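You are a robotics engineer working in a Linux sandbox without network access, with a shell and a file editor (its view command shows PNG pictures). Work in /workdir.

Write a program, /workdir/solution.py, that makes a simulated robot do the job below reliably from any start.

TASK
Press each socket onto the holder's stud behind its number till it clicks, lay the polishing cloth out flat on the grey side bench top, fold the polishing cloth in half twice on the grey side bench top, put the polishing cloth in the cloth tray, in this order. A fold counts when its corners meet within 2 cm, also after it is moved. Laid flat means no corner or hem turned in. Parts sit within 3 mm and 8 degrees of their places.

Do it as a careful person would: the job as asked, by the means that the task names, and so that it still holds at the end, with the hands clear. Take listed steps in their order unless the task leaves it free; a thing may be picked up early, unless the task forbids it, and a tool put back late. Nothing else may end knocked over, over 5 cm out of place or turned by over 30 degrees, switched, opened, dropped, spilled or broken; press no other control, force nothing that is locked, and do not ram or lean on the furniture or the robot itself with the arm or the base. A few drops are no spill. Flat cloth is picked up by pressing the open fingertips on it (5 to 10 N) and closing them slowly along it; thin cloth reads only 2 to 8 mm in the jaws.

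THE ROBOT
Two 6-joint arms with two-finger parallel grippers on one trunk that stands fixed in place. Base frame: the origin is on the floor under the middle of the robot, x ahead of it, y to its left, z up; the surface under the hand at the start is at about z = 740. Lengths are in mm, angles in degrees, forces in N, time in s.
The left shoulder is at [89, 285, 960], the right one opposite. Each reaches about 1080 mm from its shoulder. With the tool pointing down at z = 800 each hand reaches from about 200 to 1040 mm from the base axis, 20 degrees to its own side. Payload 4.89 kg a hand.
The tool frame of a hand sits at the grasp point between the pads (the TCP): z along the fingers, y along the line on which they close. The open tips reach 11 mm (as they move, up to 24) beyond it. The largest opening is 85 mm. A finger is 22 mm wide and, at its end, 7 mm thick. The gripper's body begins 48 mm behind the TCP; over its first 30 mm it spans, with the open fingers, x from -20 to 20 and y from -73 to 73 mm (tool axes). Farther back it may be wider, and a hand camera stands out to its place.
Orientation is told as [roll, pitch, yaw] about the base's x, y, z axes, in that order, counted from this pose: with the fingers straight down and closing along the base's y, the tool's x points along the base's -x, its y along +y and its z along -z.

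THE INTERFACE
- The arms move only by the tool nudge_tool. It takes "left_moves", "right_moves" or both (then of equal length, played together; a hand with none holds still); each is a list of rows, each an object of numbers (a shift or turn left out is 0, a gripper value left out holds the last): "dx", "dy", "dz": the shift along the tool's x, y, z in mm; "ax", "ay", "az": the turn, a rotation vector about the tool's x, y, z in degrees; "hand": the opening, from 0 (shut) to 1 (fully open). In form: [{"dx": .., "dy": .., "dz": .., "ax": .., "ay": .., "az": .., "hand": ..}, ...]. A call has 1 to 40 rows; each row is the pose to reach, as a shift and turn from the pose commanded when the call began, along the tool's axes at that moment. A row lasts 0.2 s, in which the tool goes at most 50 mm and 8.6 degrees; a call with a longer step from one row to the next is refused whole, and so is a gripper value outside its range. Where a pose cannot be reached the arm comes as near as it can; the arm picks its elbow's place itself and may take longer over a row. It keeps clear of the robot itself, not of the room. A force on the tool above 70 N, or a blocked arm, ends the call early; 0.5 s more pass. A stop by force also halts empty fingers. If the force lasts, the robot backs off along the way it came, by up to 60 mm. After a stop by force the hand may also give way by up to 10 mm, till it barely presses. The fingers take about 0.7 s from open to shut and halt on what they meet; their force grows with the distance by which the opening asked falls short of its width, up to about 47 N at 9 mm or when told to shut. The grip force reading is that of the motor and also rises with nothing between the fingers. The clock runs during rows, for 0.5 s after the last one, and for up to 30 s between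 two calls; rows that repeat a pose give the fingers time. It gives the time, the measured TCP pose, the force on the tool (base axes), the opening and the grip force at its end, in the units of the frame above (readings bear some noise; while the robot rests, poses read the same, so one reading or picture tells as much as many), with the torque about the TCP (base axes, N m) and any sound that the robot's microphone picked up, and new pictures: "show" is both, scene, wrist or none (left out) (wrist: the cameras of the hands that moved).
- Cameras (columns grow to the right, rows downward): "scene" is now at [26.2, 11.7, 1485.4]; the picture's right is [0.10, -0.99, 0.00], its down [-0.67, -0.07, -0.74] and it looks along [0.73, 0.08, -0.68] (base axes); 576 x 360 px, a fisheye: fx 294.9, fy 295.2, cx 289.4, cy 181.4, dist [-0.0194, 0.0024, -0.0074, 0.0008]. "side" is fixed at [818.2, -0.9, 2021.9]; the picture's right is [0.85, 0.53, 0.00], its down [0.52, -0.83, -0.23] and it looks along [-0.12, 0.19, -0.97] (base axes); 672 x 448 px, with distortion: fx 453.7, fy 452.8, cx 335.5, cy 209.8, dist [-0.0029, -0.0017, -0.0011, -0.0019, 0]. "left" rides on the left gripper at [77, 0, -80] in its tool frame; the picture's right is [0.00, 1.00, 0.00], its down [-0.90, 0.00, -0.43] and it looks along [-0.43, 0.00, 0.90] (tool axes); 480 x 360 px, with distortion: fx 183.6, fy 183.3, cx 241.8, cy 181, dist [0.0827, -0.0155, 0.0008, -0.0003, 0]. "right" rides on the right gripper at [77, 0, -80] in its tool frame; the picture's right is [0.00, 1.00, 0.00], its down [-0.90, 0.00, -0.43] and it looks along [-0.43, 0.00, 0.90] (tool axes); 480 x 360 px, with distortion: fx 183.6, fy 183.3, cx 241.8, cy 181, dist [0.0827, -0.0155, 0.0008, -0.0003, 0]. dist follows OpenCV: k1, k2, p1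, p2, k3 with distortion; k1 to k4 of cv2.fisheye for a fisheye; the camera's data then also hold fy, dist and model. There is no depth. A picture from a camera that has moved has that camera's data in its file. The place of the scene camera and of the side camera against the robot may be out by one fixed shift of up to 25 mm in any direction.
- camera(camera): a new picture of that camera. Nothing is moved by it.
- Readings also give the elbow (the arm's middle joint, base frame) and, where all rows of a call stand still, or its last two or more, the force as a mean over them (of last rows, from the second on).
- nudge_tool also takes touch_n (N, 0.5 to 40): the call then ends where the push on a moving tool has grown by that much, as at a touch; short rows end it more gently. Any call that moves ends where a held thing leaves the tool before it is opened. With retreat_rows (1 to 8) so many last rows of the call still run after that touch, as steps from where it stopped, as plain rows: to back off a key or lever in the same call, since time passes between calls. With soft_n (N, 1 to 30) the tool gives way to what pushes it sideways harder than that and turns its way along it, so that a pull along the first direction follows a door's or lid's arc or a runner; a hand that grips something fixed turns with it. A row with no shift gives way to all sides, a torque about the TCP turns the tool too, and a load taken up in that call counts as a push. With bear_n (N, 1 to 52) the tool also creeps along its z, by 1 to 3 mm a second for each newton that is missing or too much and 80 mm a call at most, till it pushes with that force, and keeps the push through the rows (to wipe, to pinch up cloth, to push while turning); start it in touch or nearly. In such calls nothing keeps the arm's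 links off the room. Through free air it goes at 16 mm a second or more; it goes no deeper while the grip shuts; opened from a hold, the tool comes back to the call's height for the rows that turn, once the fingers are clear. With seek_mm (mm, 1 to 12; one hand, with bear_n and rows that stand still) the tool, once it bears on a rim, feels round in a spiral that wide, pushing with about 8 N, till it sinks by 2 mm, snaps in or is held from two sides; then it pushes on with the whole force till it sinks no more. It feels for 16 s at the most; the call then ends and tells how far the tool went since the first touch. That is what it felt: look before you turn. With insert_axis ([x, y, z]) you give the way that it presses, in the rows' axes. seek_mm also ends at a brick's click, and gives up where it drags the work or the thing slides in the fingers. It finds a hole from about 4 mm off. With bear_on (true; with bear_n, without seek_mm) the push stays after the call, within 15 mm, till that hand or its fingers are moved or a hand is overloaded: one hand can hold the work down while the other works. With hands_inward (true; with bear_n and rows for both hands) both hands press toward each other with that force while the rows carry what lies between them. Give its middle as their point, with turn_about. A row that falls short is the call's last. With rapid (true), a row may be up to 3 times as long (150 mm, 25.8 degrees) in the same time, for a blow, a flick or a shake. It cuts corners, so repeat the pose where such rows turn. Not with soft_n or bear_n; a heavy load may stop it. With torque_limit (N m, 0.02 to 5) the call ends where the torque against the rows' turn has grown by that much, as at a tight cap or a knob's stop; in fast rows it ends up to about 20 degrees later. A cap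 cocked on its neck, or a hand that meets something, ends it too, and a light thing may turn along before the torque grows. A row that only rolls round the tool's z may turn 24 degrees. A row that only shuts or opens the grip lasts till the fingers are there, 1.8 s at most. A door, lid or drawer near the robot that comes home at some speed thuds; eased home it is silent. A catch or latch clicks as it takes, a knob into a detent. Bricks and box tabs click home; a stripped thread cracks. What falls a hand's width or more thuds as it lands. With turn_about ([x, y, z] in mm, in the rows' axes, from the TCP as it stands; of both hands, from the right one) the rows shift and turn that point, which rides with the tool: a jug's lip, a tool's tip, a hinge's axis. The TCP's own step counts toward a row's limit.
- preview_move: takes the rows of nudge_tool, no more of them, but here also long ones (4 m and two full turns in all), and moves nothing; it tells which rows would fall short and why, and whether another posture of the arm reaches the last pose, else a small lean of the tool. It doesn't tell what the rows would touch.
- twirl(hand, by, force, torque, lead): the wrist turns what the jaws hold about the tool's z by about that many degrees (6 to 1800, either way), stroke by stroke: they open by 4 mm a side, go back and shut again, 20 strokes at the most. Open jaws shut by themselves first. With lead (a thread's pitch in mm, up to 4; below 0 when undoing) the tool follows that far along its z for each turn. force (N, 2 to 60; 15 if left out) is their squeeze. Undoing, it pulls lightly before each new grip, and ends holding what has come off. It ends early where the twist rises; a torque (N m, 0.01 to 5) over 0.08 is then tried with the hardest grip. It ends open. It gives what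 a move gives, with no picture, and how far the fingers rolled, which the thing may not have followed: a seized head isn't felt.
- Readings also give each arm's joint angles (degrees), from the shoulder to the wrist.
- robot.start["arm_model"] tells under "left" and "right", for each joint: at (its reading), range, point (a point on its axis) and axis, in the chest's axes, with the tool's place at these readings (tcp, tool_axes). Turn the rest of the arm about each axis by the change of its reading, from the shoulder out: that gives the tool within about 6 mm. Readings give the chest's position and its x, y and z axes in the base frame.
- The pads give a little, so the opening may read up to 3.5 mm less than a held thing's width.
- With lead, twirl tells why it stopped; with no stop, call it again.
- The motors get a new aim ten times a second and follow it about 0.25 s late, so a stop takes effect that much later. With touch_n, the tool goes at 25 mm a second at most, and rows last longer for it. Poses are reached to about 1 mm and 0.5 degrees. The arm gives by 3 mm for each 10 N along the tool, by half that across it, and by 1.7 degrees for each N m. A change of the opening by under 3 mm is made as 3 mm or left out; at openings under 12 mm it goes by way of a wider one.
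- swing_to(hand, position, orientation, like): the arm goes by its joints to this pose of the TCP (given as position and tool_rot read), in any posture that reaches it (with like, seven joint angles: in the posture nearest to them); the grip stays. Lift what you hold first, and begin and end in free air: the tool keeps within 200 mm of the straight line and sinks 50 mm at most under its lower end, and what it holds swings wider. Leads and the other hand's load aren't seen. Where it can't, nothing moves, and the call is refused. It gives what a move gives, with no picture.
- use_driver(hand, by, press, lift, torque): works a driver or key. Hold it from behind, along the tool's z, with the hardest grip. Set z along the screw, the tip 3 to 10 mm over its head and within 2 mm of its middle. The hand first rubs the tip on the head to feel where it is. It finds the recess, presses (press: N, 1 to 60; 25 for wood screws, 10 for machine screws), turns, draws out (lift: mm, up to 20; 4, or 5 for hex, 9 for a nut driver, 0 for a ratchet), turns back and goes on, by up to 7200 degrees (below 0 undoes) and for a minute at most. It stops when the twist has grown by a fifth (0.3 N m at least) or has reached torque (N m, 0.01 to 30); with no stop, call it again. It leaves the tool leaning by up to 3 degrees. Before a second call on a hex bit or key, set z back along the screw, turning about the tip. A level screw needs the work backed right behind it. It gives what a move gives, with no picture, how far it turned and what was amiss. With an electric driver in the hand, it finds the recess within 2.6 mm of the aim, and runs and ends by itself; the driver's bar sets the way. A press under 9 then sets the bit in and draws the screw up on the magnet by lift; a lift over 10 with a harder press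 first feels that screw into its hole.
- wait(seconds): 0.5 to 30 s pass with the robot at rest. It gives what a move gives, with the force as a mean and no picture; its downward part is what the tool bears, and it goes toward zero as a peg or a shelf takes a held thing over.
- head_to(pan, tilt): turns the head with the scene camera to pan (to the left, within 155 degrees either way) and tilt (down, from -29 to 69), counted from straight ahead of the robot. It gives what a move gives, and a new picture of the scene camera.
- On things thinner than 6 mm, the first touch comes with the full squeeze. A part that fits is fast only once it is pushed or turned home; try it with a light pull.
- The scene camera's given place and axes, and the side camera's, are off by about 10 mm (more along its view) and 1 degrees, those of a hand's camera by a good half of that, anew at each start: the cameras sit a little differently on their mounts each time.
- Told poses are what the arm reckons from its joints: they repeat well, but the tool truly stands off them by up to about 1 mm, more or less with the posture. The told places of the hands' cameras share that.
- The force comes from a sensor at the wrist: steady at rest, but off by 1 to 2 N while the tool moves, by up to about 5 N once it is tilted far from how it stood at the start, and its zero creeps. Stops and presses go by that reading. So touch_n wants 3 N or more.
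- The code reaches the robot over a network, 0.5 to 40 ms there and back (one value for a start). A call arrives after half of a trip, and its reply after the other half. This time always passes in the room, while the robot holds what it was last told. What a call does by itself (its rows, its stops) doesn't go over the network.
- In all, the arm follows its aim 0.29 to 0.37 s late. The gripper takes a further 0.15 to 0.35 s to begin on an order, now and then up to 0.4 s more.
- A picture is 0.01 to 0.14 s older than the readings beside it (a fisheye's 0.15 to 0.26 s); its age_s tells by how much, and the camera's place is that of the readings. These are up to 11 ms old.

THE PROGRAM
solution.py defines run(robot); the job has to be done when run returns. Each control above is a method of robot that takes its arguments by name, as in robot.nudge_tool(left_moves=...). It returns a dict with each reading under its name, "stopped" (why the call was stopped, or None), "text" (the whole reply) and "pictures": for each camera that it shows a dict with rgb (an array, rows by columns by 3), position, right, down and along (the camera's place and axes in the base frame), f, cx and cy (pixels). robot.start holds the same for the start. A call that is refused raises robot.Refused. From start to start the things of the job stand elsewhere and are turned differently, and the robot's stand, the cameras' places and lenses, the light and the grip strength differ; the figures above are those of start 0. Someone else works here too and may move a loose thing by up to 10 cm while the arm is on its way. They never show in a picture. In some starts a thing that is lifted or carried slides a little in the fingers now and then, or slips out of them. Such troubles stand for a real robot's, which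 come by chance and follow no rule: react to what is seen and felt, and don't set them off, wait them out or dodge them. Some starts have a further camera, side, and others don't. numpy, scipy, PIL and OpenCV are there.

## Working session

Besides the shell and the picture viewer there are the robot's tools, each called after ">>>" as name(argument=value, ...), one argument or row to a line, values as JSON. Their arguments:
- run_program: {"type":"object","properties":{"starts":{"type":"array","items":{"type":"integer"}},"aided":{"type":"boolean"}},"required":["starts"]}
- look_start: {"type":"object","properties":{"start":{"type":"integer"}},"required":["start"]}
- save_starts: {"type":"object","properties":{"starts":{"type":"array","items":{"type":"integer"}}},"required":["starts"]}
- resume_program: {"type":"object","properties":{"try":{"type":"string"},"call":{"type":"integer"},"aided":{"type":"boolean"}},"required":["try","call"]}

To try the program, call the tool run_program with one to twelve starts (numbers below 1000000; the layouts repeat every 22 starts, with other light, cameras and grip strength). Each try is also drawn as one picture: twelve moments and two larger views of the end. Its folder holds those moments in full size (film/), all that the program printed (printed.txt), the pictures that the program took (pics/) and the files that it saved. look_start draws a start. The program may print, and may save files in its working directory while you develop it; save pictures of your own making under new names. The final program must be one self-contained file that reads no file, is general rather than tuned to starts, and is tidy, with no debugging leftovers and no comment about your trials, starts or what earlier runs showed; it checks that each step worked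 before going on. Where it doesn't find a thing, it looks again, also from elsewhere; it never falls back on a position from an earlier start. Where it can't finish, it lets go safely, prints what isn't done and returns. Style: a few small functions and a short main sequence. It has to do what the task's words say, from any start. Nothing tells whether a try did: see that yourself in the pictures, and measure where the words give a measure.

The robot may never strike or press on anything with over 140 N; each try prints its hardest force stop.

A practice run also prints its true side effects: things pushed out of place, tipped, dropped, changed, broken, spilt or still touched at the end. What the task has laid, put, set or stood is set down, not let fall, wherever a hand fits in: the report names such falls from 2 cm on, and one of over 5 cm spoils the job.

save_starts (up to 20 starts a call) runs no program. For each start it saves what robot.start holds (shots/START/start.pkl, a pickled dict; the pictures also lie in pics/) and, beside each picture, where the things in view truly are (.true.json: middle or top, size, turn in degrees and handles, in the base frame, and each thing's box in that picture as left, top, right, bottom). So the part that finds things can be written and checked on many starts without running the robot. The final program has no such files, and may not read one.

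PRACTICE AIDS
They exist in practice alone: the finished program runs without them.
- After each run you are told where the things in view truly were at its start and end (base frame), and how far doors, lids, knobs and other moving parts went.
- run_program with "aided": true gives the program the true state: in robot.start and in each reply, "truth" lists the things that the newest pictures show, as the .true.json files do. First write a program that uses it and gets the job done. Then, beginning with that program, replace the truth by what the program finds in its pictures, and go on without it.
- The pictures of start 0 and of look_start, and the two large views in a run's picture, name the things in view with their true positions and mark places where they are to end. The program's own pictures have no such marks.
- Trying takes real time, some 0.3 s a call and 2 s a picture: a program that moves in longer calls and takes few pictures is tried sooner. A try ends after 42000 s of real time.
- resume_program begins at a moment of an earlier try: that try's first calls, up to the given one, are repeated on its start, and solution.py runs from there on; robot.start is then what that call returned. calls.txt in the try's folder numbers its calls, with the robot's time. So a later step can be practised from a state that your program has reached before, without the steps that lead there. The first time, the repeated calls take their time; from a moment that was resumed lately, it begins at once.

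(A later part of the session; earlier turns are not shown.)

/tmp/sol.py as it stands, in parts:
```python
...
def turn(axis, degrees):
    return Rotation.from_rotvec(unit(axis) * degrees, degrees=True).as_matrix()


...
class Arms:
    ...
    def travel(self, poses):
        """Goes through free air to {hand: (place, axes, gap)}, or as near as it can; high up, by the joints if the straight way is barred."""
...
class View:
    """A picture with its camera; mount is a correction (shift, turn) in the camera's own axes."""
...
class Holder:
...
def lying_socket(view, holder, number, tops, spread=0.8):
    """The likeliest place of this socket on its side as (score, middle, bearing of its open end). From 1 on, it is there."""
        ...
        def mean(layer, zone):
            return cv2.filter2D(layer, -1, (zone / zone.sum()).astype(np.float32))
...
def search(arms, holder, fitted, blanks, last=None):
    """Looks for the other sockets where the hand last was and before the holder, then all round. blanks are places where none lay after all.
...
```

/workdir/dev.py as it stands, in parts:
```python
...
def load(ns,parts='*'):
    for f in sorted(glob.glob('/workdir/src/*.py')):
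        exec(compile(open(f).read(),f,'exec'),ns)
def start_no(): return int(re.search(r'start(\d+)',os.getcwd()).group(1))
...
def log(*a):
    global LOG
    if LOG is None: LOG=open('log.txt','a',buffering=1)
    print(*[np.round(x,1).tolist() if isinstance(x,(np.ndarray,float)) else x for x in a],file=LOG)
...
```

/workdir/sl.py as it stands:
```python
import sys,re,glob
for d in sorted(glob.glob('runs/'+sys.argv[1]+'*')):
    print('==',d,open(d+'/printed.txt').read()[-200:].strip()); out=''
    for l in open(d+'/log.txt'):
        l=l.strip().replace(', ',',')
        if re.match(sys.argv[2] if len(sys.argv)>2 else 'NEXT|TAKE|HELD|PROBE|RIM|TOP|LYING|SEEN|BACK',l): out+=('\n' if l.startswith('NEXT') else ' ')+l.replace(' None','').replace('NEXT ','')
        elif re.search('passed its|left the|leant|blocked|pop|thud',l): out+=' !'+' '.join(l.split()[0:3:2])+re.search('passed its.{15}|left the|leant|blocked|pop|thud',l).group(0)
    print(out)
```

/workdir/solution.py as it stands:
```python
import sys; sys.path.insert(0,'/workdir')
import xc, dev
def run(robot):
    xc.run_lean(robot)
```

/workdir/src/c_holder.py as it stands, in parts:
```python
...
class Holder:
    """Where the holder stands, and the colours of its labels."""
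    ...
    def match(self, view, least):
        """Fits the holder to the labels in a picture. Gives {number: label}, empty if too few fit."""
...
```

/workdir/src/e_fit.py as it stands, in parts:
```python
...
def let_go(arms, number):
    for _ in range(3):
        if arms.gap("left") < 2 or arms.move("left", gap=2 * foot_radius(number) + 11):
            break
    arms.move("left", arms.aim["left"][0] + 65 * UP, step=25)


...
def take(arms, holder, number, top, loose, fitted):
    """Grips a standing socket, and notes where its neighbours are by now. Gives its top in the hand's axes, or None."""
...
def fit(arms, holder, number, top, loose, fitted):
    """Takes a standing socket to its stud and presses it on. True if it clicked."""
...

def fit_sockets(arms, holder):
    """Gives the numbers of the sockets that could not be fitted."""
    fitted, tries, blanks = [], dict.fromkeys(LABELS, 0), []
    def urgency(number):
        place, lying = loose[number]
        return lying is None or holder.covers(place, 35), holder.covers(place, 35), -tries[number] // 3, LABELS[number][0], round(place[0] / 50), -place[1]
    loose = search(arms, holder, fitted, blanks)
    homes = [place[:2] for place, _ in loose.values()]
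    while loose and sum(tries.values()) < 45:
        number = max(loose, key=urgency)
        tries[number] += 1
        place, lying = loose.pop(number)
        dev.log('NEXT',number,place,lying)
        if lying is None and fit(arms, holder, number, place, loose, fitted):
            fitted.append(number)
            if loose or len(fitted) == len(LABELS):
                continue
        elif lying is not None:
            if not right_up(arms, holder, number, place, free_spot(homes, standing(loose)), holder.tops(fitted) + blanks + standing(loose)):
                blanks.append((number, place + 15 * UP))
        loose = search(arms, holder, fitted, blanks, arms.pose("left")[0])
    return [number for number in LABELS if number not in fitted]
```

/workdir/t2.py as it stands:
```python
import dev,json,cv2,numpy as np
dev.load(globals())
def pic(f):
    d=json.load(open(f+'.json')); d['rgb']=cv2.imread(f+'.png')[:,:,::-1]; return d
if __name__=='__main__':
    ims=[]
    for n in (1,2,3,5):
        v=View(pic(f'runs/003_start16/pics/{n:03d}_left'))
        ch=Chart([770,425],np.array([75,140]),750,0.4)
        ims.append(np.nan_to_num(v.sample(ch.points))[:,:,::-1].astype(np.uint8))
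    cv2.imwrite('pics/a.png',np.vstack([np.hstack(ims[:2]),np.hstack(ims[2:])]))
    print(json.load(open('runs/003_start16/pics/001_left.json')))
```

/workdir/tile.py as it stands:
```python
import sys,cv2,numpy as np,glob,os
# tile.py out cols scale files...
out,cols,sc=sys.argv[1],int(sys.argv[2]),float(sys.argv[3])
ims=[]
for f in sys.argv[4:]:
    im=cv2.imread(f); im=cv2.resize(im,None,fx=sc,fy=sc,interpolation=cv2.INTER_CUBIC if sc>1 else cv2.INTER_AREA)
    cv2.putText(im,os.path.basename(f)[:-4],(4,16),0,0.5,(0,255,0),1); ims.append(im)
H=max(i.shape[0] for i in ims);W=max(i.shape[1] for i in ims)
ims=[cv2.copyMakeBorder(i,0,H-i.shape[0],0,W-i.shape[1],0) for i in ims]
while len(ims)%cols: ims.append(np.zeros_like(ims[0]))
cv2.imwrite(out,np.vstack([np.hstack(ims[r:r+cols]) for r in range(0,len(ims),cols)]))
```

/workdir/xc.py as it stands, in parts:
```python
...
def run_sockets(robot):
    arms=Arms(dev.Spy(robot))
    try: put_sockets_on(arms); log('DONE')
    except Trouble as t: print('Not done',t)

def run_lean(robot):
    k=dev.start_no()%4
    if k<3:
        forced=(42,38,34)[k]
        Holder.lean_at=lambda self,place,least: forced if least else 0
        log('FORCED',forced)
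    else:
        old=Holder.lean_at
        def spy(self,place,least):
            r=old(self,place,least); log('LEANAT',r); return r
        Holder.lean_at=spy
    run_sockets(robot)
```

```bash
cd /workdir && python sl.py 055 | cut -c1-400 | head -60; grep -n "NEXT\|SEEN\|STAND\|LYING\|BACK\|PROBE\|TAKE\|HELD\|RIM\|TOP\|left the tool\|thud" runs/055_start57/log.txt | cut -c1-260
```

```text
== runs/055_start54 

13 [629.3,328.0,782.5] TAKE [629.6,327.6,782.5] [630.0,327.8,782.5] 97.1 98.6 0 HELD [-0.1,0.3,-0.0] PROBE True 5.1 RIM 7 [-1.1,3.2] 96.3 TOP True [-0.7,-0.7,-0.1] [-0.4,-0.6,2.6]
11 [629.9,424.8,782.5] TAKE [629.5,424.9,782.5] [629.7,424.7,782.5] 97.8 97.6 0 HELD [-0.3,-0.3,-0.2] PROBE True 5.1 RIM 5 [-0.8,7.5] 71.4 TOP True [-0.8,-0.1,-0.2] [-2.0,-0.7,4.9]
14 [629.6,521.8,782.5] TAKE [629.8,521.5,782.5] [629.7,521.8,782.5] 97.4 97.3 0 HELD [-0.1,-0.0,-0.1] PROBE True 5.2 RIM 9 [-1.1,-0.7] 97.2 TOP True [-0.2,-0.5,0.0] [-1.4,-0.5,4.9]
12 [570.3,301.7,778.5] TAKE [569.6,303.8,782.5] [569.8,303.5,782.5] 96.7 96.4 0 HELD [-0.1,-0.1,-0.1] PROBE True 4.9 RIM 5 [-0.1,-0.3] 94.4 TOP True [-0.0,-1.0,0.1] [1.5,-2.1,7.9]
15 [569.9,351.7,782.5] TAKE [569.5,352.3,782.5] [569.7,351.8,782.5] 96.4 97.6 0 HELD [0.1,-0.5,0.1] PROBE True 4.5 RIM 8 [-1.8,1.5] 97.0 TOP True [-0.1,-0.4,-0.1] [-1.8,-1.0,5.3]
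10 [567.9,448.8,778.5] TAKE [569.6,449.1,782.5] [569.6,448.7,782.5] 95.5 96.8 0 HELD [0.0,0.1,0.0] PROBE True 4.3 RIM 5 [-1.2,5.0] 71.9 TOP True [-0.9,0.3,-0.2] [-0.7,-1.0,4.6]
24 [629.5,279.5,782.5] TAKE [629.3,279.4,782.5] [629.7,279.2,782.5] 95.0 98.4 0 HELD [0.2,0.0,0.1] PROBE True 4.8 RIM 8 [-1.4,-2.1] 95.1 TOP True [0.2,-0.1,0.1] [0.0,-0.9,4.9]
17 [629.6,376.1,782.5] TAKE [629.7,376.3,782.5] [629.8,376.0,782.5] 98.6 98.6 0 HELD [-0.1,0.1,-0.1] PROBE True 5.3 RIM 5 [0.3,-1.3] 96.1 TOP True [-0.1,-0.4,0.0] [-0.4,-1.0,2.8]
21 [629.5,473.4,782.5] TAKE [629.6,473.1,782.5] [629.7,473.1,782.5] 97.8 97.9 0 HELD [-0.0,-0.3,-0.0] PROBE True 4.7 RIM 5 [-1.3,-0.8] 95.3 TOP True [-0.0,0.2,-0.1] [-0.2,-0.9,4.2]
19 [569.7,400.1,782.5] TAKE [569.7,400.5,782.5] [569.9,400.3,782.5] 97.8 98.4 0 HELD [0.2,-0.0,0.1] PROBE True 11.0 RIM 3 [-0.5,-0.1] 84.5 TOP True [-0.1,-0.1,-0.4] [-0.1,-2.6,4.9]
22 [569.7,497.3,782.5] TAKE [569.9,497.2,782.5] [569.9,497.5,782.5] 98.1 97.8 0 HELD [0.1,0.2,0.1] PROBE True 5.6 RIM 7 [-1.0,-0.3] 94.4 TOP True [-0.2,0.3,-0.2] [-1.4,-0.3,5.9]
== runs/055_start55 

13 [681.2,278.3,782.3] TAKE [680.9,278.9,782.3] [680.8,278.6,782.3] 98.1 97.1 0 HELD [0.2,0.3,0.1] PROBE True 5.2 RIM 7 [-0.2,0.5] 87.0 TOP True [-0.5,-0.1,0.1] [-2.9,1.2,3.4]
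11 [680.9,375.8,782.3] TAKE [680.7,375.7,782.3] [680.7,375.5,782.3] 97.4 97.1 0 HELD [-0.3,0.3,-0.1] PROBE True 4.7 RIM 5 [-1.3,-2.3] 85.3 TOP True [-0.2,0.1,0.4] [-3.1,0.1,3.1]
14 [680.9,472.8,782.3] TAKE [681.0,472.7,782.3] [680.7,472.9,782.3] 96.7 96.6 0 HELD [-0.2,-0.1,-0.1] PROBE True 4.9 RIM 9 [-1.0,-1.3] 89.7 TOP True [1.0,-0.6,-0.1] [-2.4,-0.7,3.6]
12 [620.6,254.1,782.3] TAKE [621.1,254.0,782.3] [621.1,254.2,782.3] 97.7 98.7 0 HELD [-0.2,-0.1,-0.1] PROBE True 6.6 RIM 5 [0.1,0.1] 93.8 TOP True [-0.3,-0.2,-0.0] [-3.3,0.2,4.2]
15 [620.8,302.9,782.3] TAKE [621.0,303.0,782.3] [621.0,302.7,782.3] 98.4 97.4 0 HELD [0.0,0.2,0.0] PROBE True 5.5 RIM 10 [-0.6,0.0] 96.0 TOP True [-0.6,0.4,0.1] [-4.3,0.6,3.6]
10 [620.8,399.5,782.3] TAKE [620.8,399.8,782.3] [620.8,400.0,782.3] 98.5 98.9 0 HELD [0.3,-0.2,0.2] PROBE True 4.2 RIM 6 [-1.3,4.9] 90.2 TOP True [-0.7,-0.2,-0.2] [-2.8,0.0,2.6]
24 [681.2,229.8,782.3] TAKE [681.0,230.0,782.3] [680.9,229.9,782.3] 96.1 96.9 0 HELD [0.1,-0.4,0.0] PROBE True 5.1 RIM 10 [-1.1,-0.1] 88.7 TOP True [-0.8,-0.0,0.0] [-3.1,-0.1,4.1]
17 [681.0,326.8,782.3] TAKE [681.0,326.9,782.3] [680.8,326.8,782.3] 97.1 98.2 0 HELD [0.1,0.0,0.0] PROBE True 6.2 RIM 4 [-0.9,-0.8] 95.0 TOP True [-0.6,-0.3,0.2] [-4.0,0.9,3.6]
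21 [680.8,424.3,782.3] TAKE [681.1,424.0,782.3] [680.6,424.3,782.3] 96.2 95.9 0 HELD [-0.1,0.1,-0.0] PROBE True 4.6 RIM 5 [-2.2,0.1] 81.1 TOP True [-0.4,-0.2,-0.1] [-2.5,0.2,3.3]
19 [620.8,351.0,782.3] TAKE [621.1,351.1,782.3] [620.9,351.3,782.3] 97.9 96.6 0 HELD [0.2,0.2,0.1] PROBE True 4.3 RIM 4 [-1.3,-0.2] 84.7 TOP True [-1.0,-0.1,0.2] [-3.9,-0.5,4.0]
22 [620.8,448.4,782.3] TAKE [620.8,448.3,782.3] [620.7,448.5,782.3] 94.3 96.5 0 HELD [-0.0,-0.2,-0.0] PROBE True 4.7 RIM 7 [-2.2,0.1] 75.4 TOP True [-0.7,0.0,0.0] [-3.2,0.1,4.0]
== runs/055_start56 

13 [679.7,277.4,782.6] TAKE [680.0,277.5,782.6] [680.0,277.4,782.6] 97.3 97.7 0 HELD [-0.1,0.1,-0.1] PROBE True 5.5 RIM 7 [-0.9,3.8] 97.4 TOP True [-0.2,-0.0,0.1] [-2.8,-0.9,6.0]
11 [679.9,374.5,782.6] TAKE [679.8,374.4,782.6] [680.0,374.5,782.6] 98.1 97.9 0
14 [679.9,471.6,782.6] TAKE [680.1,471.4,782.6] [680.0,471.5,782.6] 96.7 96.1 0 HELD [0.1,-0.0,0.1] PROBE False 7.8 RIM 9 [-0.5,-3.8] 91.2 TOP True [-2.3,0.3,-0.1] [-2.2,-1.5,5.3]
12 [619.9,253.3,782.6] TAKE [619.8,253.4,782.6] [619.8,253.1,782.6] 98.4 98.1 0 HELD [-0.1,0.0,-0.1] PROBE True 6.5 RIM 5 [-0.5,2.3] 97.5 TOP True [0.0,0.5,-0.0] [-3.0,-1.6,4.9]
15 [619.8,301.8,782.6] TAKE [620.0,301.8,782.6] [620.1,301.7,782.6] 99.1 99.4 0 HELD [0.3,0.1,0.3] PROBE True 3.9 RIM 8 [-0.9,0.6] 97.5 TOP True [-0.5,-0.8,-0.1] [-2.4,-1.9,5.4]
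10 [619.4,400.9,778.6] TAKE [620.1,399.0,782.6] [620.3,398.8,782.6] 97.5 97.5 65 HELD [-0.1,-0.3,-0.1] PROBE True 5.4 RIM 5 [-0.8,-0.1] 96.6 TOP True [-0.1,-0.0,-0.0] [-2.4,-1.3,5.5]
24 [679.7,229.1,782.6] TAKE [680.1,229.1,782.6] [680.0,229.0,782.6] 72.4 98.3 0 HELD [0.1,0.1,0.1] PROBE True 4.6 RIM 8 [0.2,-0.2] 96.3 TOP True [0.1,-0.7,0.0] [-2.3,-2.6,5.1]
17 [680.1,326.1,782.6] TAKE [680.0,326.1,782.6] [680.1,325.9,782.6] 95.9 97.3 0 HELD [-0.4,-0.2,-0.4] PROBE True 4.9 RIM 4 [-1.2,0.5] 93.2 TOP True [0.7,0.3,-0.0] [-3.2,-1.5,6.6]
21 [679.7,423.1,782.6] TAKE [679.8,423.0,782.6] [679.8,423.0,782.6] 97.4 98.4 -15 HELD [0.2,-0.2,0.2] PROBE True 5.4 RIM 5 [-0.3,-0.5] 97.2 TOP True [-0.4,-0.1,0.2] [-2.9,-1.5,5.2]
19 [620.0,350.4,782.6] TAKE [620.0,350.2,782.6] [620.2,350.3,782.6] 97.2 97.3 0 HELD [0.1,0.1,0.1] PROBE True 6.3 RIM 3 [-1.1,-0.4] 97.8 TOP True [-0.1,-0.4,-0.2] [-2.1,-1.4,4.3]
22 [619.9,447.3,782.6] TAKE [620.2,447.4,782.6] [620.1,447.0,782.6] 84.8 97.8 0 HELD [-0.3,-0.0,-0.2] PROBE True 9.6 RIM 6 [0.0,-1.0] 87.1 TOP True [-0.2,-0.4,0.0] [-1.6,-2.6,5.3]
11 [648.0,387.3,782.6] TAKE [648.5,387.3,782.6] [648.4,387.1,782.6] 98.4 98.6 0 HELD [0.0,-0.2,0.0] HELD [0.1,-0.0,0.1] PROBE True 6.2 RIM 0 [-0.3,-0.9] 96.6 TOP True [0.1,-0.1,0.1] [-2.5,-1.9,4.8]
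== runs/055_start57 Not done sockets [15] are not on their studs

13 [680.7,277.7,782.8] TAKE [680.7,277.3,782.8] [680.6,277.4,782.8] 98.4 98.9 0 HELD [-0.1,0.2,-0.1] PROBE True 3.3 RIM 8 [-1.9,0.2] 90.5 TOP True [-0.8,-0.5,0.3] [-0.5,0.6,3.9]
11 [680.5,374.6,782.8] TAKE [680.3,374.5,782.8] [680.2,374.7,782.8] 97.7 96.1 0 HELD [-0.0,0.0,-0.0] PROBE True 5.0 RIM 6 [-0.6,-0.2] 97.6 TOP True [0.4,0.3,0.0] [-0.4,0.0,4.6]
14 [680.6,471.8,782.8] TAKE [680.5,471.6,782.8] [680.3,471.6,782.8] 96.3 98.4 0 HELD [0.3,0.3,0.3] PROBE True 5.5 RIM 10 [-0.5,-0.7] 97.5 TOP True [0.2,-0.5,0.3] [0.8,-0.1,3.9]
12 [620.4,253.4,782.8] TAKE [620.5,253.0,782.8] [620.3,253.1,782.8] 97.9 97.0 0 HELD [0.2,-0.0,0.1] PROBE True 4.2 RIM 6 [-1.5,0.3] 97.1 TOP True [-0.0,-0.9,0.2] [0.8,-2.0,5.4]
15 [620.5,301.9,782.8] TAKE [620.6,301.6,782.8] [620.5,301.7,782.8] 95.8 97.1 0 !#127 carryleft the BACK 0.0 SEEN 15 101.3 [697.2,303.6,755.8] 348
10 [617.4,401.7,778.8] TAKE [620.4,398.6,782.8] [620.4,398.6,782.8] 96.6 95.5 0 HELD [0.3,-0.4,0.2] PROBE True 6.6 RIM 6 [-1.0,-1.2] 96.3 TOP True [0.6,-0.5,0.3] [-0.6,-0.3,4.2]
24 [680.7,229.0,782.8] TAKE [680.4,228.9,782.8] [680.1,229.1,782.8] 82.3 97.3 0 HELD [-0.0,-0.4,-0.0] PROBE True 5.5 RIM 8 [-1.4,-1.1] 95.5 TOP True [0.5,0.2,0.2] [-0.2,-2.0,4.5]
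17 [680.3,326.4,782.8] TAKE [680.6,325.9,782.8] [680.5,326.1,782.8] 97.6 84.0 30 HELD [-0.1,0.5,-0.1] PROBE True 3.2 RIM 4 [-1.6,0.8] 91.0 TOP True [-0.4,0.1,0.3] [-0.3,-0.1,4.0]
21 [680.7,423.1,782.8] TAKE [680.3,422.9,782.8] [680.3,422.9,782.8] 97.5 95.8 0 HELD [-0.0,0.3,-0.0] PROBE True 7.0 RIM 5 [-0.5,-0.5] 96.4 TOP True [-0.0,0.1,0.4] [-1.2,-0.6,5.4]
19 [620.6,350.2,782.8] TAKE [620.7,350.0,782.8] [620.5,350.3,782.8] 97.7 98.1 0 HELD [-0.2,0.0,-0.2] PROBE True 6.0 RIM 3 [-0.8,-1.1] 97.2 TOP True [1.0,-0.2,0.2] [-0.3,-2.3,4.4]
22 [620.5,447.3,782.8] TAKE [620.7,447.4,782.8] [620.5,447.3,782.8] 84.9 96.8 0 HELD [0.0,-0.1,0.0] PROBE True 5.1 RIM 6 [-1.4,-0.6] 96.6 TOP True [0.8,-0.4,0.2] [0.5,-1.6,5.7]
15 [697.2,303.6,755.8] 348 LYING 15 93.7 [703.5,303.3,755.8] 348 SEEN 15 108.9 [654.1,302.9,755.8] 258
15 [654.1,302.9,755.8] 258 LYING 15 90.0 [654.3,301.6,755.8] 258 SEEN 15 82.8 [533.2,237.8,755.8] 90 SEEN 15 77.9 [714.1,28.4,755.8] 126
== runs/055_start58 

13 [630.3,327.6,782.4] TAKE [630.3,327.1,782.4] [630.6,327.4,782.4] 99.2 97.2 0 HELD [0.1,-0.4,0.0] PROBE True 5.8 RIM 9 [-0.5,-0.8] 93.8 TOP True [-0.8,-0.1,0.2] [-2.6,1.8,5.2]
11 [630.5,424.3,782.4] TAKE [630.2,424.3,782.4] [630.6,424.1,782.4] 98.6 99.4 0 HELD [0.1,-0.1,0.1] PROBE True 4.9 RIM 7 [-1.0,-1.0] 95.9 TOP True [-0.2,0.1,0.2] [-2.0,0.8,6.6]
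14 [630.4,521.1,782.4] TAKE [630.3,521.3,782.4] [630.6,521.3,782.4] 98.0 98.3 0 HELD [-0.4,-0.0,-0.2] PROBE True 5.5 RIM 10 [-1.1,-0.2] 97.6 TOP True [-0.2,-0.6,0.3] [-2.3,1.0,5.9]
32:STAND {10: 0.86, 11: 0.96, 12: 0.96, 13: 0.92, 14: 0.92, 15: 0.95, 17: 0.91, 19: 0.96, 21: 0.88, 22: 0.94, 24: 0.91}
33:NEXT 13 [680.7, 277.7, 782.8] None
40:TAKE [680.7, 277.3, 782.8] [680.6, 277.4, 782.8] 98.4 98.9 0
47:HELD [-0.1, 0.2, -0.1]
51:PROBE True 3.3
56:RIM 8 [-1.9, 0.2] 90.5
59:TOP True [-0.8, -0.5, 0.3] [-0.5, 0.6, 3.9]
61:NEXT 11 [680.5, 374.6, 782.8] None
68:TAKE [680.3, 374.5, 782.8] [680.2, 374.7, 782.8] 97.7 96.1 0
75:HELD [-0.0, 0.0, -0.0]
79:PROBE True 5.0
84:RIM 6 [-0.6, -0.2] 97.6
87:TOP True [0.4, 0.3, 0.0] [-0.4, 0.0, 4.6]
89:NEXT 14 [680.6, 471.8, 782.8] None
96:TAKE [680.5, 471.6, 782.8] [680.3, 471.6, 782.8] 96.3 98.4 0
103:HELD [0.3, 0.3, 0.3]
107:PROBE True 5.5
112:RIM 10 [-0.5, -0.7] 97.5
115:TOP True [0.2, -0.5, 0.3] [0.8, -0.1, 3.9]
117:NEXT 12 [620.4, 253.4, 782.8] None
124:TAKE [620.5, 253.0, 782.8] [620.3, 253.1, 782.8] 97.9 97.0 0
131:HELD [0.2, -0.0, 0.1]
135:PROBE True 4.2
140:RIM 6 [-1.5, 0.3] 97.1
143:TOP True [-0.0, -0.9, 0.2] [0.8, -2.0, 5.4]
145:NEXT 15 [620.5, 301.9, 782.8] None
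152:TAKE [620.6, 301.6, 782.8] [620.5, 301.7, 782.8] 95.8 97.1 0
157:#127 nudge_ carry t=203.4 (3s) L[721.3,242.9,801.8] r[0,38,-90] F[-0.3,-0.4,0.9] g0.0/27 stopped in row 8 (left hand): the held thing left the tool; the commanded pose is now the measured one
158:BACK 0.0
174:STAND {10: 0.91, 17: 0.89, 19: 0.93, 21: 0.84, 22: 0.97, 24: 0.92}
175:SEEN 15 101.3 [697.2, 303.6, 755.8] 348
176:NEXT 10 [617.4, 401.7, 778.8] None
183:TAKE [620.4, 398.6, 782.8] [620.4, 398.6, 782.8] 96.6 95.5 0
190:HELD [0.3, -0.4, 0.2]
194:PROBE True 6.6
199:RIM 6 [-1.0, -1.2] 96.3
202:TOP True [0.6, -0.5, 0.3] [-0.6, -0.3, 4.2]
204:NEXT 24 [680.7, 229.0, 782.8] None
211:TAKE [680.4, 228.9, 782.8] [680.1, 229.1, 782.8] 82.3 97.3 0
218:HELD [-0.0, -0.4, -0.0]
222:PROBE True 5.5
227:RIM 8 [-1.4, -1.1] 95.5
230:TOP True [0.5, 0.2, 0.2] [-0.2, -2.0, 4.5]
232:NEXT 17 [680.3, 326.4, 782.8] None
239:TAKE [680.6, 325.9, 782.8] [680.5, 326.1, 782.8] 97.6 84.0 30
246:HELD [-0.1, 0.5, -0.1]
250:PROBE True 3.2
255:RIM 4 [-1.6, 0.8] 91.0
258:TOP True [-0.4, 0.1, 0.3] [-0.3, -0.1, 4.0]
260:NEXT 21 [680.7, 423.1, 782.8] None
267:TAKE [680.3, 422.9, 782.8] [680.3, 422.9, 782.8] 97.5 95.8 0
274:HELD [-0.0, 0.3, -0.0]
278:PROBE True 7.0
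283:RIM 5 [-0.5, -0.5] 96.4
286:TOP True [-0.0, 0.1, 0.4] [-1.2, -0.6, 5.4]
288:NEXT 19 [620.6, 350.2, 782.8] None
295:TAKE [620.7, 350.0, 782.8] [620.5, 350.3, 782.8] 97.7 98.1 0
302:HELD [-0.2, 0.0, -0.2]
306:PROBE True 6.0
311:RIM 3 [-0.8, -1.1] 97.2
314:TOP True [1.0, -0.2, 0.2] [-0.3, -2.3, 4.4]
316:NEXT 22 [620.5, 447.3, 782.8] None
323:TAKE [620.7, 447.4, 782.8] [620.5, 447.3, 782.8] 84.9 96.8 0
330:HELD [0.0, -0.1, 0.0]
334:PROBE True 5.1
339:RIM 6 [-1.4, -0.6] 96.6
342:TOP True [0.8, -0.4, 0.2] [0.5, -1.6, 5.7]
344:NEXT 15 [697.2, 303.6, 755.8] 348
347:LYING 15 93.7 [703.5, 303.3, 755.8] 348
370:STAND {}
371:SEEN 15 108.9 [654.1, 302.9, 755.8] 258
372:NEXT 15 [654.1, 302.9, 755.8] 258
375:LYING 15 90.0 [654.3, 301.6, 755.8] 258
390:STAND {}
391:SEEN 15 82.8 [533.2, 237.8, 755.8] 90
436:STAND {}
437:SEEN 15 77.9 [714.1, 28.4, 755.8] 126
```

```bash
cd /workdir && sed -n 344,376p runs/055_start57/log.txt | cut -c1-220; cat pk.py; ls runs/055_start57/*.pkl | tail -40 | tr '\n' ' '
```

```text
NEXT 15 [697.2, 303.6, 755.8] 348
#275 nudge_ travel t=465.8 (1s) L[696.4,258.7,812.5] r[0,28,-90] F[0.2,-0.7,0.7] g85.3/0 
#276 camera look t=None (0s) camera=left 
LYING 15 93.7 [703.5, 303.3, 755.8] 348
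#277 nudge_ grip_lying t=470.5 (3s) L[698.7,304.3,878.7] r[0,0,-12] F[0.3,0.7,-0.6] g85.3/0 
#278 nudge_ grip_at t=472.5 (1s) L[698.9,304.6,805.1] r[0,0,-12] F[0.1,0.0,0.0] g42.0/0 
#279 nudge_ grip_at t=474.7 (1s) L[698.3,304.5,769.4] r[0,0,-12] F[-0.5,0.0,0.4] g42.0/0 touch_n=6 
#280 nudge_ grip_at t=476.7 (2s) L[698.3,304.3,769.4] r[0,0,-12] F[-0.1,0.6,0.0] g21.6/37 
#281 nudge_ swing_socket t=480.1 (4s) L[653.7,314.4,801.4] r[0,-1,-102] F[-0.2,-0.2,-1.2] g21.6/37 
#282 nudge_ set_down t=483.9 (4s) L[653.1,314.4,769.4] r[0,0,-102] F[0.4,-0.1,-0.1] g21.6/37 touch_n=4 stopped in row 16 (left hand): the force on the tool changed by as much as was asked; the commanded pose now lies on 
#283 nudge_ let_go t=485.1 (1s) L[653.1,314.4,769.4] r[0,0,-102] F[-0.1,0.0,-0.1] g32.8/0 
#284 nudge_ let_go t=486.3 (1s) L[652.9,314.2,834.1] r[0,0,-102] F[-0.1,0.5,-0.4] g32.8/0 
#285 nudge_ travel t=489.7 (2s) L[818.8,324.3,933.5] r[0,0,0] F[0.0,0.0,-0.6] g85.3/0 
#286 camera look t=None (1s) camera=left 
#287 nudge_ travel t=493.2 (2s) L[607.3,223.7,848.1] r[0,28,-90] F[0.7,-0.4,0.6] g60.3/0 
#288 camera look t=None (0s) camera=left 
#289 nudge_ travel t=494.6 (1s) L[697.9,294.4,848.1] r[0,28,-90] F[0.3,-1.2,0.5] g60.3/0 
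#290 camera look t=None (0s) camera=left 
#291 nudge_ travel t=496.2 (1s) L[598.6,153.7,847.6] r[0,28,-90] F[0.7,-0.1,0.3] g60.3/0 
#292 camera look t=None (0s) camera=left 
#293 nudge_ travel t=497.7 (1s) L[698.9,234.5,848.0] r[0,28,-90] F[-0.3,-0.7,0.3] g60.3/0 
#294 camera look t=None (0s) camera=left 
#295 nudge_ travel t=499.1 (1s) L[597.7,313.8,847.7] r[0,28,-90] F[-0.3,-0.5,0.8] g60.3/0 
#296 camera look t=None (1s) camera=left 
#297 nudge_ travel t=500.5 (1s) L[697.7,374.5,847.7] r[0,28,-90] F[-0.4,-1.1,0.7] g60.3/0 
#298 camera look t=None (0s) camera=left 
STAND {}
SEEN 15 108.9 [654.1, 302.9, 755.8] 258
NEXT 15 [654.1, 302.9, 755.8] 258
#299 nudge_ travel t=525.5 (15s) L[653.9,256.9,812.5] r[0,28,-90] F[0.4,-0.5,0.1] g85.3/0 
#300 camera look t=None (1s) camera=left 
LYING 15 90.0 [654.3, 301.6, 755.8] 258
#301 nudge_ travel t=529.7 (3s) L[817.8,324.3,933.0] r[0,0,0] F[-0.7,-0.7,-0.8] g85.3/0 
import sys,pickle,cv2,numpy as np,subprocess,os
fs=[]
os.makedirs('/tmp/pk',exist_ok=True)
for k,f in enumerate(sys.argv[3:]):
    p=pickle.load(open(f,'rb')); n=f'/tmp/pk/{f.split("/")[-2][9:]}_{os.path.basename(f)[1:-4]}.png'; cv2.imwrite(n,p['rgb'][:,:,::-1]); fs.append(n)
subprocess.run(['python3','/workdir/tile.py','/workdir/pics/a.png',sys.argv[1],sys.argv[2]]+fs)
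runs/055_start57/p258_left.pkl runs/055_start57/p262_left.pkl runs/055_start57/p264_left.pkl runs/055_start57/p271_left.pkl runs/055_start57/p276_left.pkl runs/055_start57/p286_left.pkl runs/055_start57/p288_left.pkl runs/055_start57/p290_left.pkl runs/055_start57/p292_left.pkl runs/055_start57/p294_left.pkl runs/055_start57/p296_left.pkl runs/055_start57/p298_left.pkl runs/055_start57/p300_left.pkl runs/055_start57/p302_left.pkl runs/055_start57/p304_left.pkl runs/055_start57/p306_left.pkl runs/055_start57/p308_left.pkl runs/055_start57/p310_left.pkl runs/055_start57/p312_left.pkl runs/055_start57/p314_left.pkl runs/055_start57/p316_left.pkl runs/055_start57/p318_left.pkl runs/055_start57/p320_left.pkl runs/055_start57/p322_left.pkl runs/055_start57/p324_left.pkl runs/055_start57/p326_left.pkl runs/055_start57/p328_left.pkl runs/055_start57/p330_left.pkl runs/055_start57/p332_left.pkl runs/055_start57/p334_left.pkl runs/055_start57/p337_left.pkl runs/055_start57/p339_left.pkl runs/055_start57/p341_left.pkl runs/055_start57/p343_left.pkl runs/055_start57/p345_left.pkl runs/055_start57/p347_left.pkl runs/055_start57/p349_left.pkl runs/055_start57/p352_left.pkl runs/055_start57/p355_left.pkl runs/055_start57/p358_left.pkl 
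```

```bash
cd /workdir && python pk.py 2 2 runs/055_start57/p276_left.pkl runs/055_start57/p300_left.pkl runs/055_start57/p304_left.pkl runs/055_start57/p288_left.pkl
```

```text
(no output)
```

View /workdir/pics/a.png

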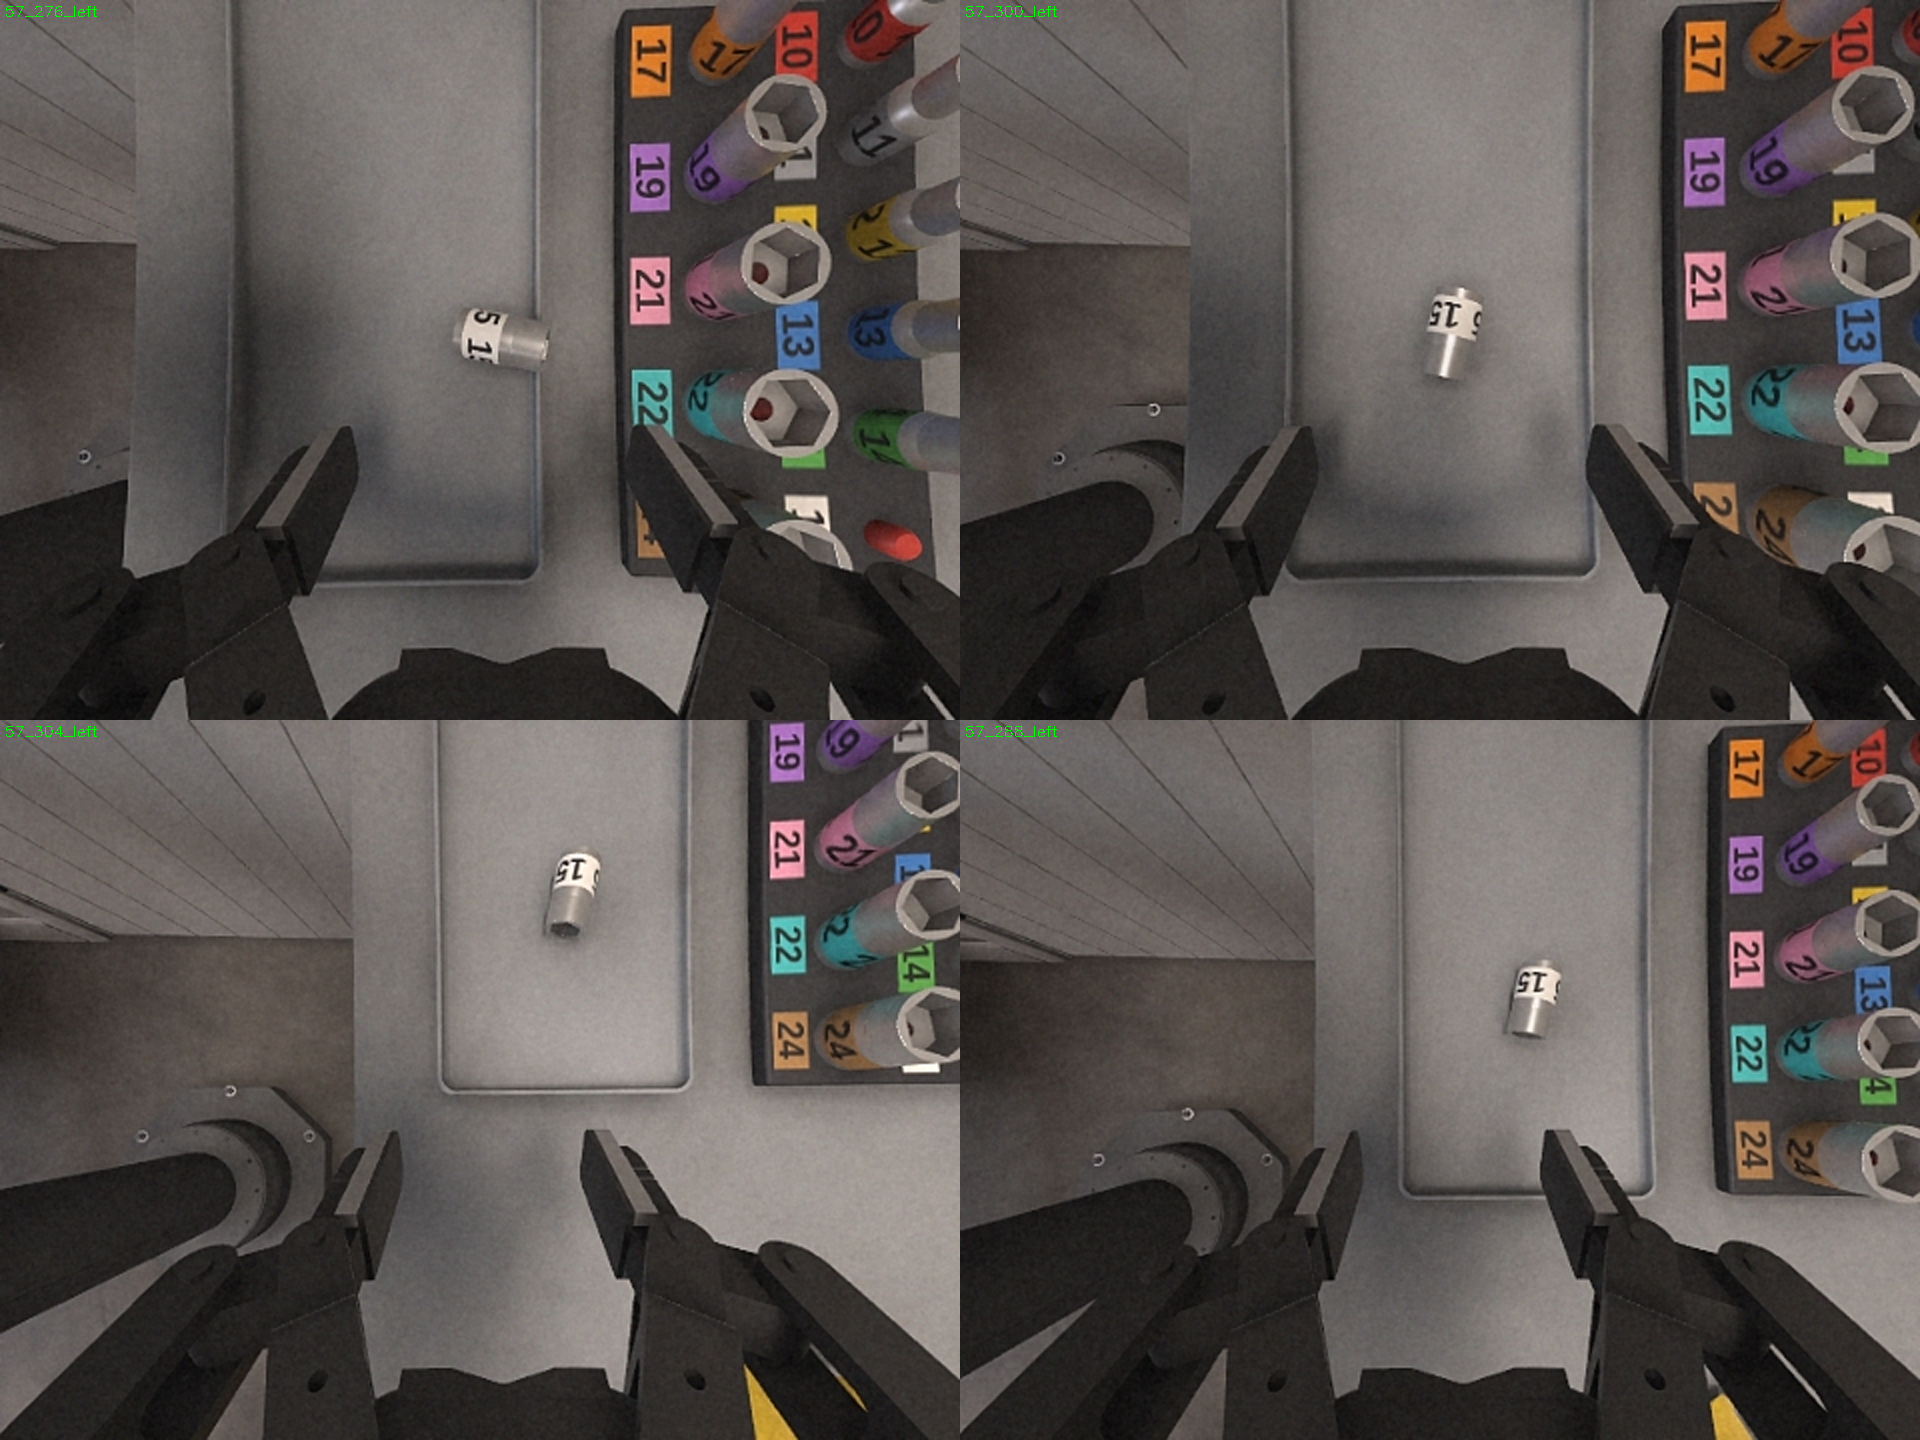

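```bash
cd /workdir && grep -l lying_socket *.py; cat > t22.py <<'E'
import glob,pickle,collections,numpy as np
c=collections.defaultdict(list)
for f in sorted(glob.glob('runs/0[3-5]*_start*/p*_left.pkl')):
    try: p=pickle.load(open(f,'rb'))
    except Exception: continue
    for t in p.get('truth') or []:
        if 'millimetre socket' in t['name'] and t.get('tilt',0)>70 and t['centre'][2]<768:
            c[t['name'].split()[0]].append(f)
pickle.dump(dict(c),open('lying_idx.pkl','wb'))
for k,v in c.items(): print(k,len(v),collections.Counter(x.split('/')[1] for x in v).most_common())
print(t)
E
time python t22.py; python - <<'E'
import pickle
p=pickle.load(open('/workdir/runs/055_start57/p300_left.pkl','rb'))
print([t for t in p['truth'] if 'fifteen' in t['name']])
E
```

```text
t10.py
t6.py
thirteen 413 [('053_start23', 99), ('054_start48', 84), ('054_start45', 81), ('050_start23', 61), ('047_start1', 59), ('035_start1', 16), ('037_start1', 13)]
nineteen 299 [('050_start38', 167), ('055_start60', 81), ('047_start16', 33), ('039_start16', 18)]
twenty-two 167 [('050_start38', 142), ('049_start27', 25)]
seventeen 151 [('050_start28', 103), ('049_start39', 48)]
twelve 48 [('050_start32', 48)]
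fourteen 110 [('053_start28', 110)]
fifteen 79 [('055_start57', 79)]
{'name': 'draining pan', 'centre': [550.0, 400.0, 746.0], 'size': [310.0, 140.0, 12.0], 'yaw': -90.0, 'tilt': 0, 'foot_top_z': [740.0, 752.0]}
[{'name': 'fifteen millimetre socket', 'centre': [655.0, 303.0, 755.0], 'size': [22.0, 22.0, 38.0], 'yaw': 167.0, 'tilt': 91, 'foot_top_z': [739.0, 770.0]}]
real	0m4.984s
user	0m0.571s
sys	0m1.947s
```

```bash
cd /workdir && cat t10.py; cat t6.py | head -50; ls; ls shots | head -50
```

```text
from t6 import *
import sys
def tops_at(d,n,h):
    # standing sockets known at call n, from the log
    L=open(d+'/log.txt').read().split('\n'); tops={}; fitted=set(); cur=None; now=0
    for l in L:
        if l.startswith('#'): now=int(l.split()[0][1:])
        m=re.match(r'NEXT (\d+) (\[.*\]) (\S+)',l)
        if m:
            cur=int(m.group(1))
            if m.group(3)=='None' and (cur not in tops or now<n): tops[cur]=np.array(eval(m.group(2)))
        if now<n and re.match('PRESS.*True|TOP True',l): tops[cur]=at(h.stud(cur),h.z+38)
    return tops
if __name__=='__main__':
  ims=[]
  for d,ns in (('runs/013_start1',(24,26,269,271)),('runs/013_start2',(24,26,236)),('runs/013_start3',(26,118,429))):
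    m,h=ctx(d)
    for n in ns:
      v=View(pickle.load(open(f'{d}/p{n:03d}_left.pkl','rb')),m); tops=tops_at(d,n,h)
      if n in(269,271): tops.pop(19)
      if n<30 and d[-1]=='1': tops.pop(13)
      print(d[-6:],n,' '.join(f'{k}:{s:.2f}'+(str(c[:2].astype(int).tolist()) if s>0.85 else '') for k in (10,11,13,15,17,19,21,24) for s,c,a in [lying_socket(v,h,k,tops)]),flush=True)
from t2 import *
import pickle,re,time,glob
from numpy import array,float32
def ctx(d):
    L=open(d+'/log.txt').read(); h=Holder(752.2)
    m=re.search(r'cal True (\[.*?\]) (\[.*?\])',L); h.pose=np.array(eval(m.group(2))); h.colours=eval(re.search(r'\n(\{10: .*)',L).group(1))
    return np.array(eval(m.group(1))),h
if __name__=='__main__':
    cases=[]
    m,h=ctx('runs/010_start1'); fs=sorted(glob.glob('runs/010_start1/p*left.pkl'))
    for f in (fs[7],fs[9],fs[-1]): cases.append((View(pickle.load(open(f,'rb')),m),h,(13,11,15,19)))
    m,h=ctx('runs/011_start3'); cases.append((View(pickle.load(open('runs/011_start3/p366_left.pkl','rb')),m),h,(17,21,22,11,15)))
    h=Holder(752.2); h.colours=cases[0][1].colours; h.pose=np.array([770,425,0.])
    for n in (6,8): cases.append((View(pic(f'runs/003_start16/pics/{n:03d}_left'),np.array([-1.54,-4.34,3.17,.1,.66,.07])),h,(19,21,11,15)))
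    ims=[]
    for v,h,ns in cases:
        im=cv2.resize(v.rgb[:,:,::-1].astype(np.uint8),None,fx=1,fy=1)
        for n in ns:
            t=time.time(); s,c,a=lying_socket(v,h,n); print(n,round(s,2),c.round(),a,round(time.time()-t,1),end=' | ')
            p=v.project(np.array([c-at(heading(a),0)*19,c+at(heading(a),0)*19])).astype(int)
            cv2.arrowedLine(im,tuple(p[0]),tuple(p[1]),(0,255,0) if s>1 else (0,0,255),1); cv2.putText(im,f'{n}:{s:.2f}',tuple(p[1]),0,0.4,(0,255,255))
        print(); ims.append(im)
    cv2.imwrite('pics/a.png',np.vstack([np.hstack(ims[:3]),np.hstack(ims[3:])]))
__pycache__
base.py
build.py
cl.py
crop.py
cs.py
dev.py
f_cloth_old.py
hp.py
lg.py
looks.py
lying_idx.pkl
mont.py
pics
pk.py
pr.py
pz.py
runs
shots
show2.sh
sl.py
sl2.py
sn.py
solution.py
src
start0
summ.py
t1.py
t10.py
t11.py
t12.py
t13.py
t14.py
t15.py
t16.py
t17.py
t18.py
t19.py
t2.py
t20.py
t21.py
t22.py
t3.py
t4.py
t5.py
t6.py
t7.py
t8.py
t9.py
tf.py
tile.py
xc.py
0
1
10
11
12
13
14
15
16
17
18
19
2
20
21
22
23
3
4
5
6
7
8
9
```

```bash
cd /workdir && cat > t23.py <<'E'
import dev,glob,pickle,re,sys,numpy as np
dev.log=lambda *a:None
dev.load(globals())
NAMES=dict(zip('ten eleven twelve thirteen fourteen fifteen seventeen nineteen twenty-one twenty-two twenty-four'.split(),LABELS))
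def ctx(d):
    L=open(d+'/log.txt').read().split('\n')
    i=[k for k,l in enumerate(L) if l.startswith('CAL')][0]
    mount=np.array(eval(re.search(r'\[.*\]',L[i]).group(0))); h=Holder(float(L[i].split()[-1]))
    ns=[int(l.split()[0][1:]) for l in L[:i] if ' camera ' in l][-7:]
    P=[h.match(View(pickle.load(open(f'{d}/p{n:03d}_left.pkl','rb')),mount),6) for n in ns]
    h.colours={n:np.median([p[n][2] for p in P if n in p],0) for n in LABELS}
    return mount,h,L
def socks(p):
    return {NAMES[t['name'].split()[0]]:t for t in p.get('truth') or [] if 'millimetre socket' in t['name']}
def looks(d):
    "(call, kind) of the pictures taken by search and right_up"
    L=open(d+'/log.txt').read().split('\n'); out=[]
    for k,l in enumerate(L):
        if ' camera ' in l and k and 'r[0,28,-90]' in L[k-1]:
            if 'g60' in L[k-1] or 'g59' in L[k-1]: out.append((int(l.split()[0][1:]),0.8))
            elif k+1<len(L) and L[k+1].startswith('LYING'): out.append((int(l.split()[0][1:]),0.5))
    return out
if __name__=='__main__':
    d=sys.argv[1]; mount,h,L=ctx(d); print({n:c.round().tolist() for n,c in h.colours.items() if n in(11,15)})
    for n,spread in looks(d):
        if n<int(sys.argv[3]): continue
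        p=pickle.load(open(f'{d}/p{n:03d}_left.pkl','rb')); v=View(p,mount); S=socks(p); num=int(sys.argv[2])
        tops=[(k,at(t['centre'],t['centre'][2]+19)) for k,t in S.items() if t['tilt']<30]
        s,c,a=lying_socket(v,h,num,tops,spread)
        print(n,spread,round(s,2),c.round(),a,'TRUE' if num in S and math.dist(S[num]['centre'][:2],c[:2])<10 else '',flush=True)
E
time python t23.py runs/055_start57 15 128
```

```text
{11: [142.0, 136.0, 134.0], 15: [200.0, 188.0, 178.0]}
132 0.8 0.95 [703. 304. 756.] 0 TRUE
134 0.8 1.01 [697. 304. 756.] 348 TRUE
136 0.8 0.99 [709. 301. 756.] 354 TRUE
138 0.8 0.93 [703. 303. 756.] 348 TRUE
140 0.8 1.0 [712. 299. 756.] 348 
142 0.8 0.83 [703. 296. 756.] 342 TRUE
276 0.5 0.94 [703. 303. 756.] 348 TRUE
288 0.8 1.09 [654. 303. 756.] 258 TRUE
290 0.8 0.72 [672. 195. 756.] 0 
292 0.8 1.02 [655. 307. 756.] 258 TRUE
294 0.8 0.99 [654. 302. 756.] 264 TRUE
296 0.8 0.72 [490. 299. 756.] 144 
298 0.8 0.95 [651. 298. 756.] 258 TRUE
300 0.5 0.9 [654. 302. 756.] 258 TRUE
304 0.8 1.02 [654. 306. 756.] 258 TRUE
306 0.8 0.95 [657. 302. 756.] 258 TRUE
308 0.8 0.97 [655. 307. 756.] 258 TRUE
310 0.8 0.96 [654. 302. 756.] 264 TRUE
312 0.8 0.79 [486. 305. 756.] 168 
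314 0.8 0.92 [653. 298. 756.] 258 TRUE
316 0.8 0.79 [714.  28. 756.] 126 
318 0.8 0.71 [447.  54. 756.] 60 
320 0.8 1.06 [657. 305. 756.] 258 TRUE
322 0.8 0.77 [457. 311. 756.] 312 
324 0.8 0.7 [435. 417. 756.] 354 
326 0.8 0.68 [526. 415. 756.] 180 
328 0.8 1.04 [654. 300. 756.] 258 TRUE
330 0.8 0.97 [657. 302. 756.] 252 TRUE
332 0.8 0.76 [715.  -0. 756.] 156 
334 0.8 0.74 [ 742. -157.  756.] 348 
339 0.8 0.73 [768. 254. 756.] 276 
341 0.8 0.74 [659. 301. 756.] 258 TRUE
343 0.8 0.65 [658. 286. 756.] 240 
345 0.8 0.62 [746. 437. 756.] 246 
347 0.8 0.62 [1005.  360.  756.] 228 
349 0.8 0.63 [1012.  298.  756.] 198 
352 0.8 0.62 [824. 214. 756.] 222 
real	2m11.116s
user	2m10.970s
sys	0m0.234s
```

```bash
cd /workdir && cat >> xc.py <<'E'

def run_topple(robot):
    import inspect
    src=open('/workdir/src/e_fit.py').read()
    src=src[src.index('def fit_sockets'):].replace('def fit_sockets(arms, holder)','def finish(arms, holder, done, homes)').replace('fitted, tries, blanks = [],','fitted, tries, blanks = done,').replace("    homes = [place[:2] for place, _ in loose.values()]\n",'')
    exec(src,globals())
    def fit_all(arms,holder):
        rng=np.random.default_rng(dev.start_no())
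        fitted=[]; loose=search(arms,holder,fitted,[]); homes=[p[:2] for p,_ in loose.values()]
        for number in (13,14,12,10,24,17,21,19,22):
            if number in loose and loose[number][1] is None:
                place,_=loose.pop(number); log('NEXT',number,place,None)
                if fit(arms,holder,number,place,loose,fitted): fitted.append(number)
        for number,spot in ((11,np.mean(homes,0)+(rng.uniform(-25,25),rng.uniform(20,70))),(15,np.mean(homes,0)+(rng.uniform(-25,25),rng.uniform(-100,-50)))):
            if number not in loose: continue
            place,_=loose.pop(number); held=take(arms,holder,number,place,loose,fitted)
            if held is None: continue
            p,a=arms.aim['left']; top=p+a@held
            R=turn(UP,rng.uniform(-40,40))@turn([0,1,0],rng.choice([-45,45]))
            arms.go([{'left':(p+12*UP,None,None)},{'left':(at(spot,top[2]+3)-R@a@held,R@a,None)}],step=20)
            let_go(arms,number); log('TOPPLED',number)
            arms.travel({'left':(at(spot,holder.z+150),LEANED,60)})
        return finish(arms,holder,fitted,homes)
    globals()['fit_sockets']=fit_all
    run_sockets(robot)
E
sed -i 's/run_lean/run_topple/' solution.py; cat solution.py; python -c "import xc"
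```

```text
import sys; sys.path.insert(0,'/workdir')
import xc, dev
def run(robot):
    xc.run_topple(robot)
```

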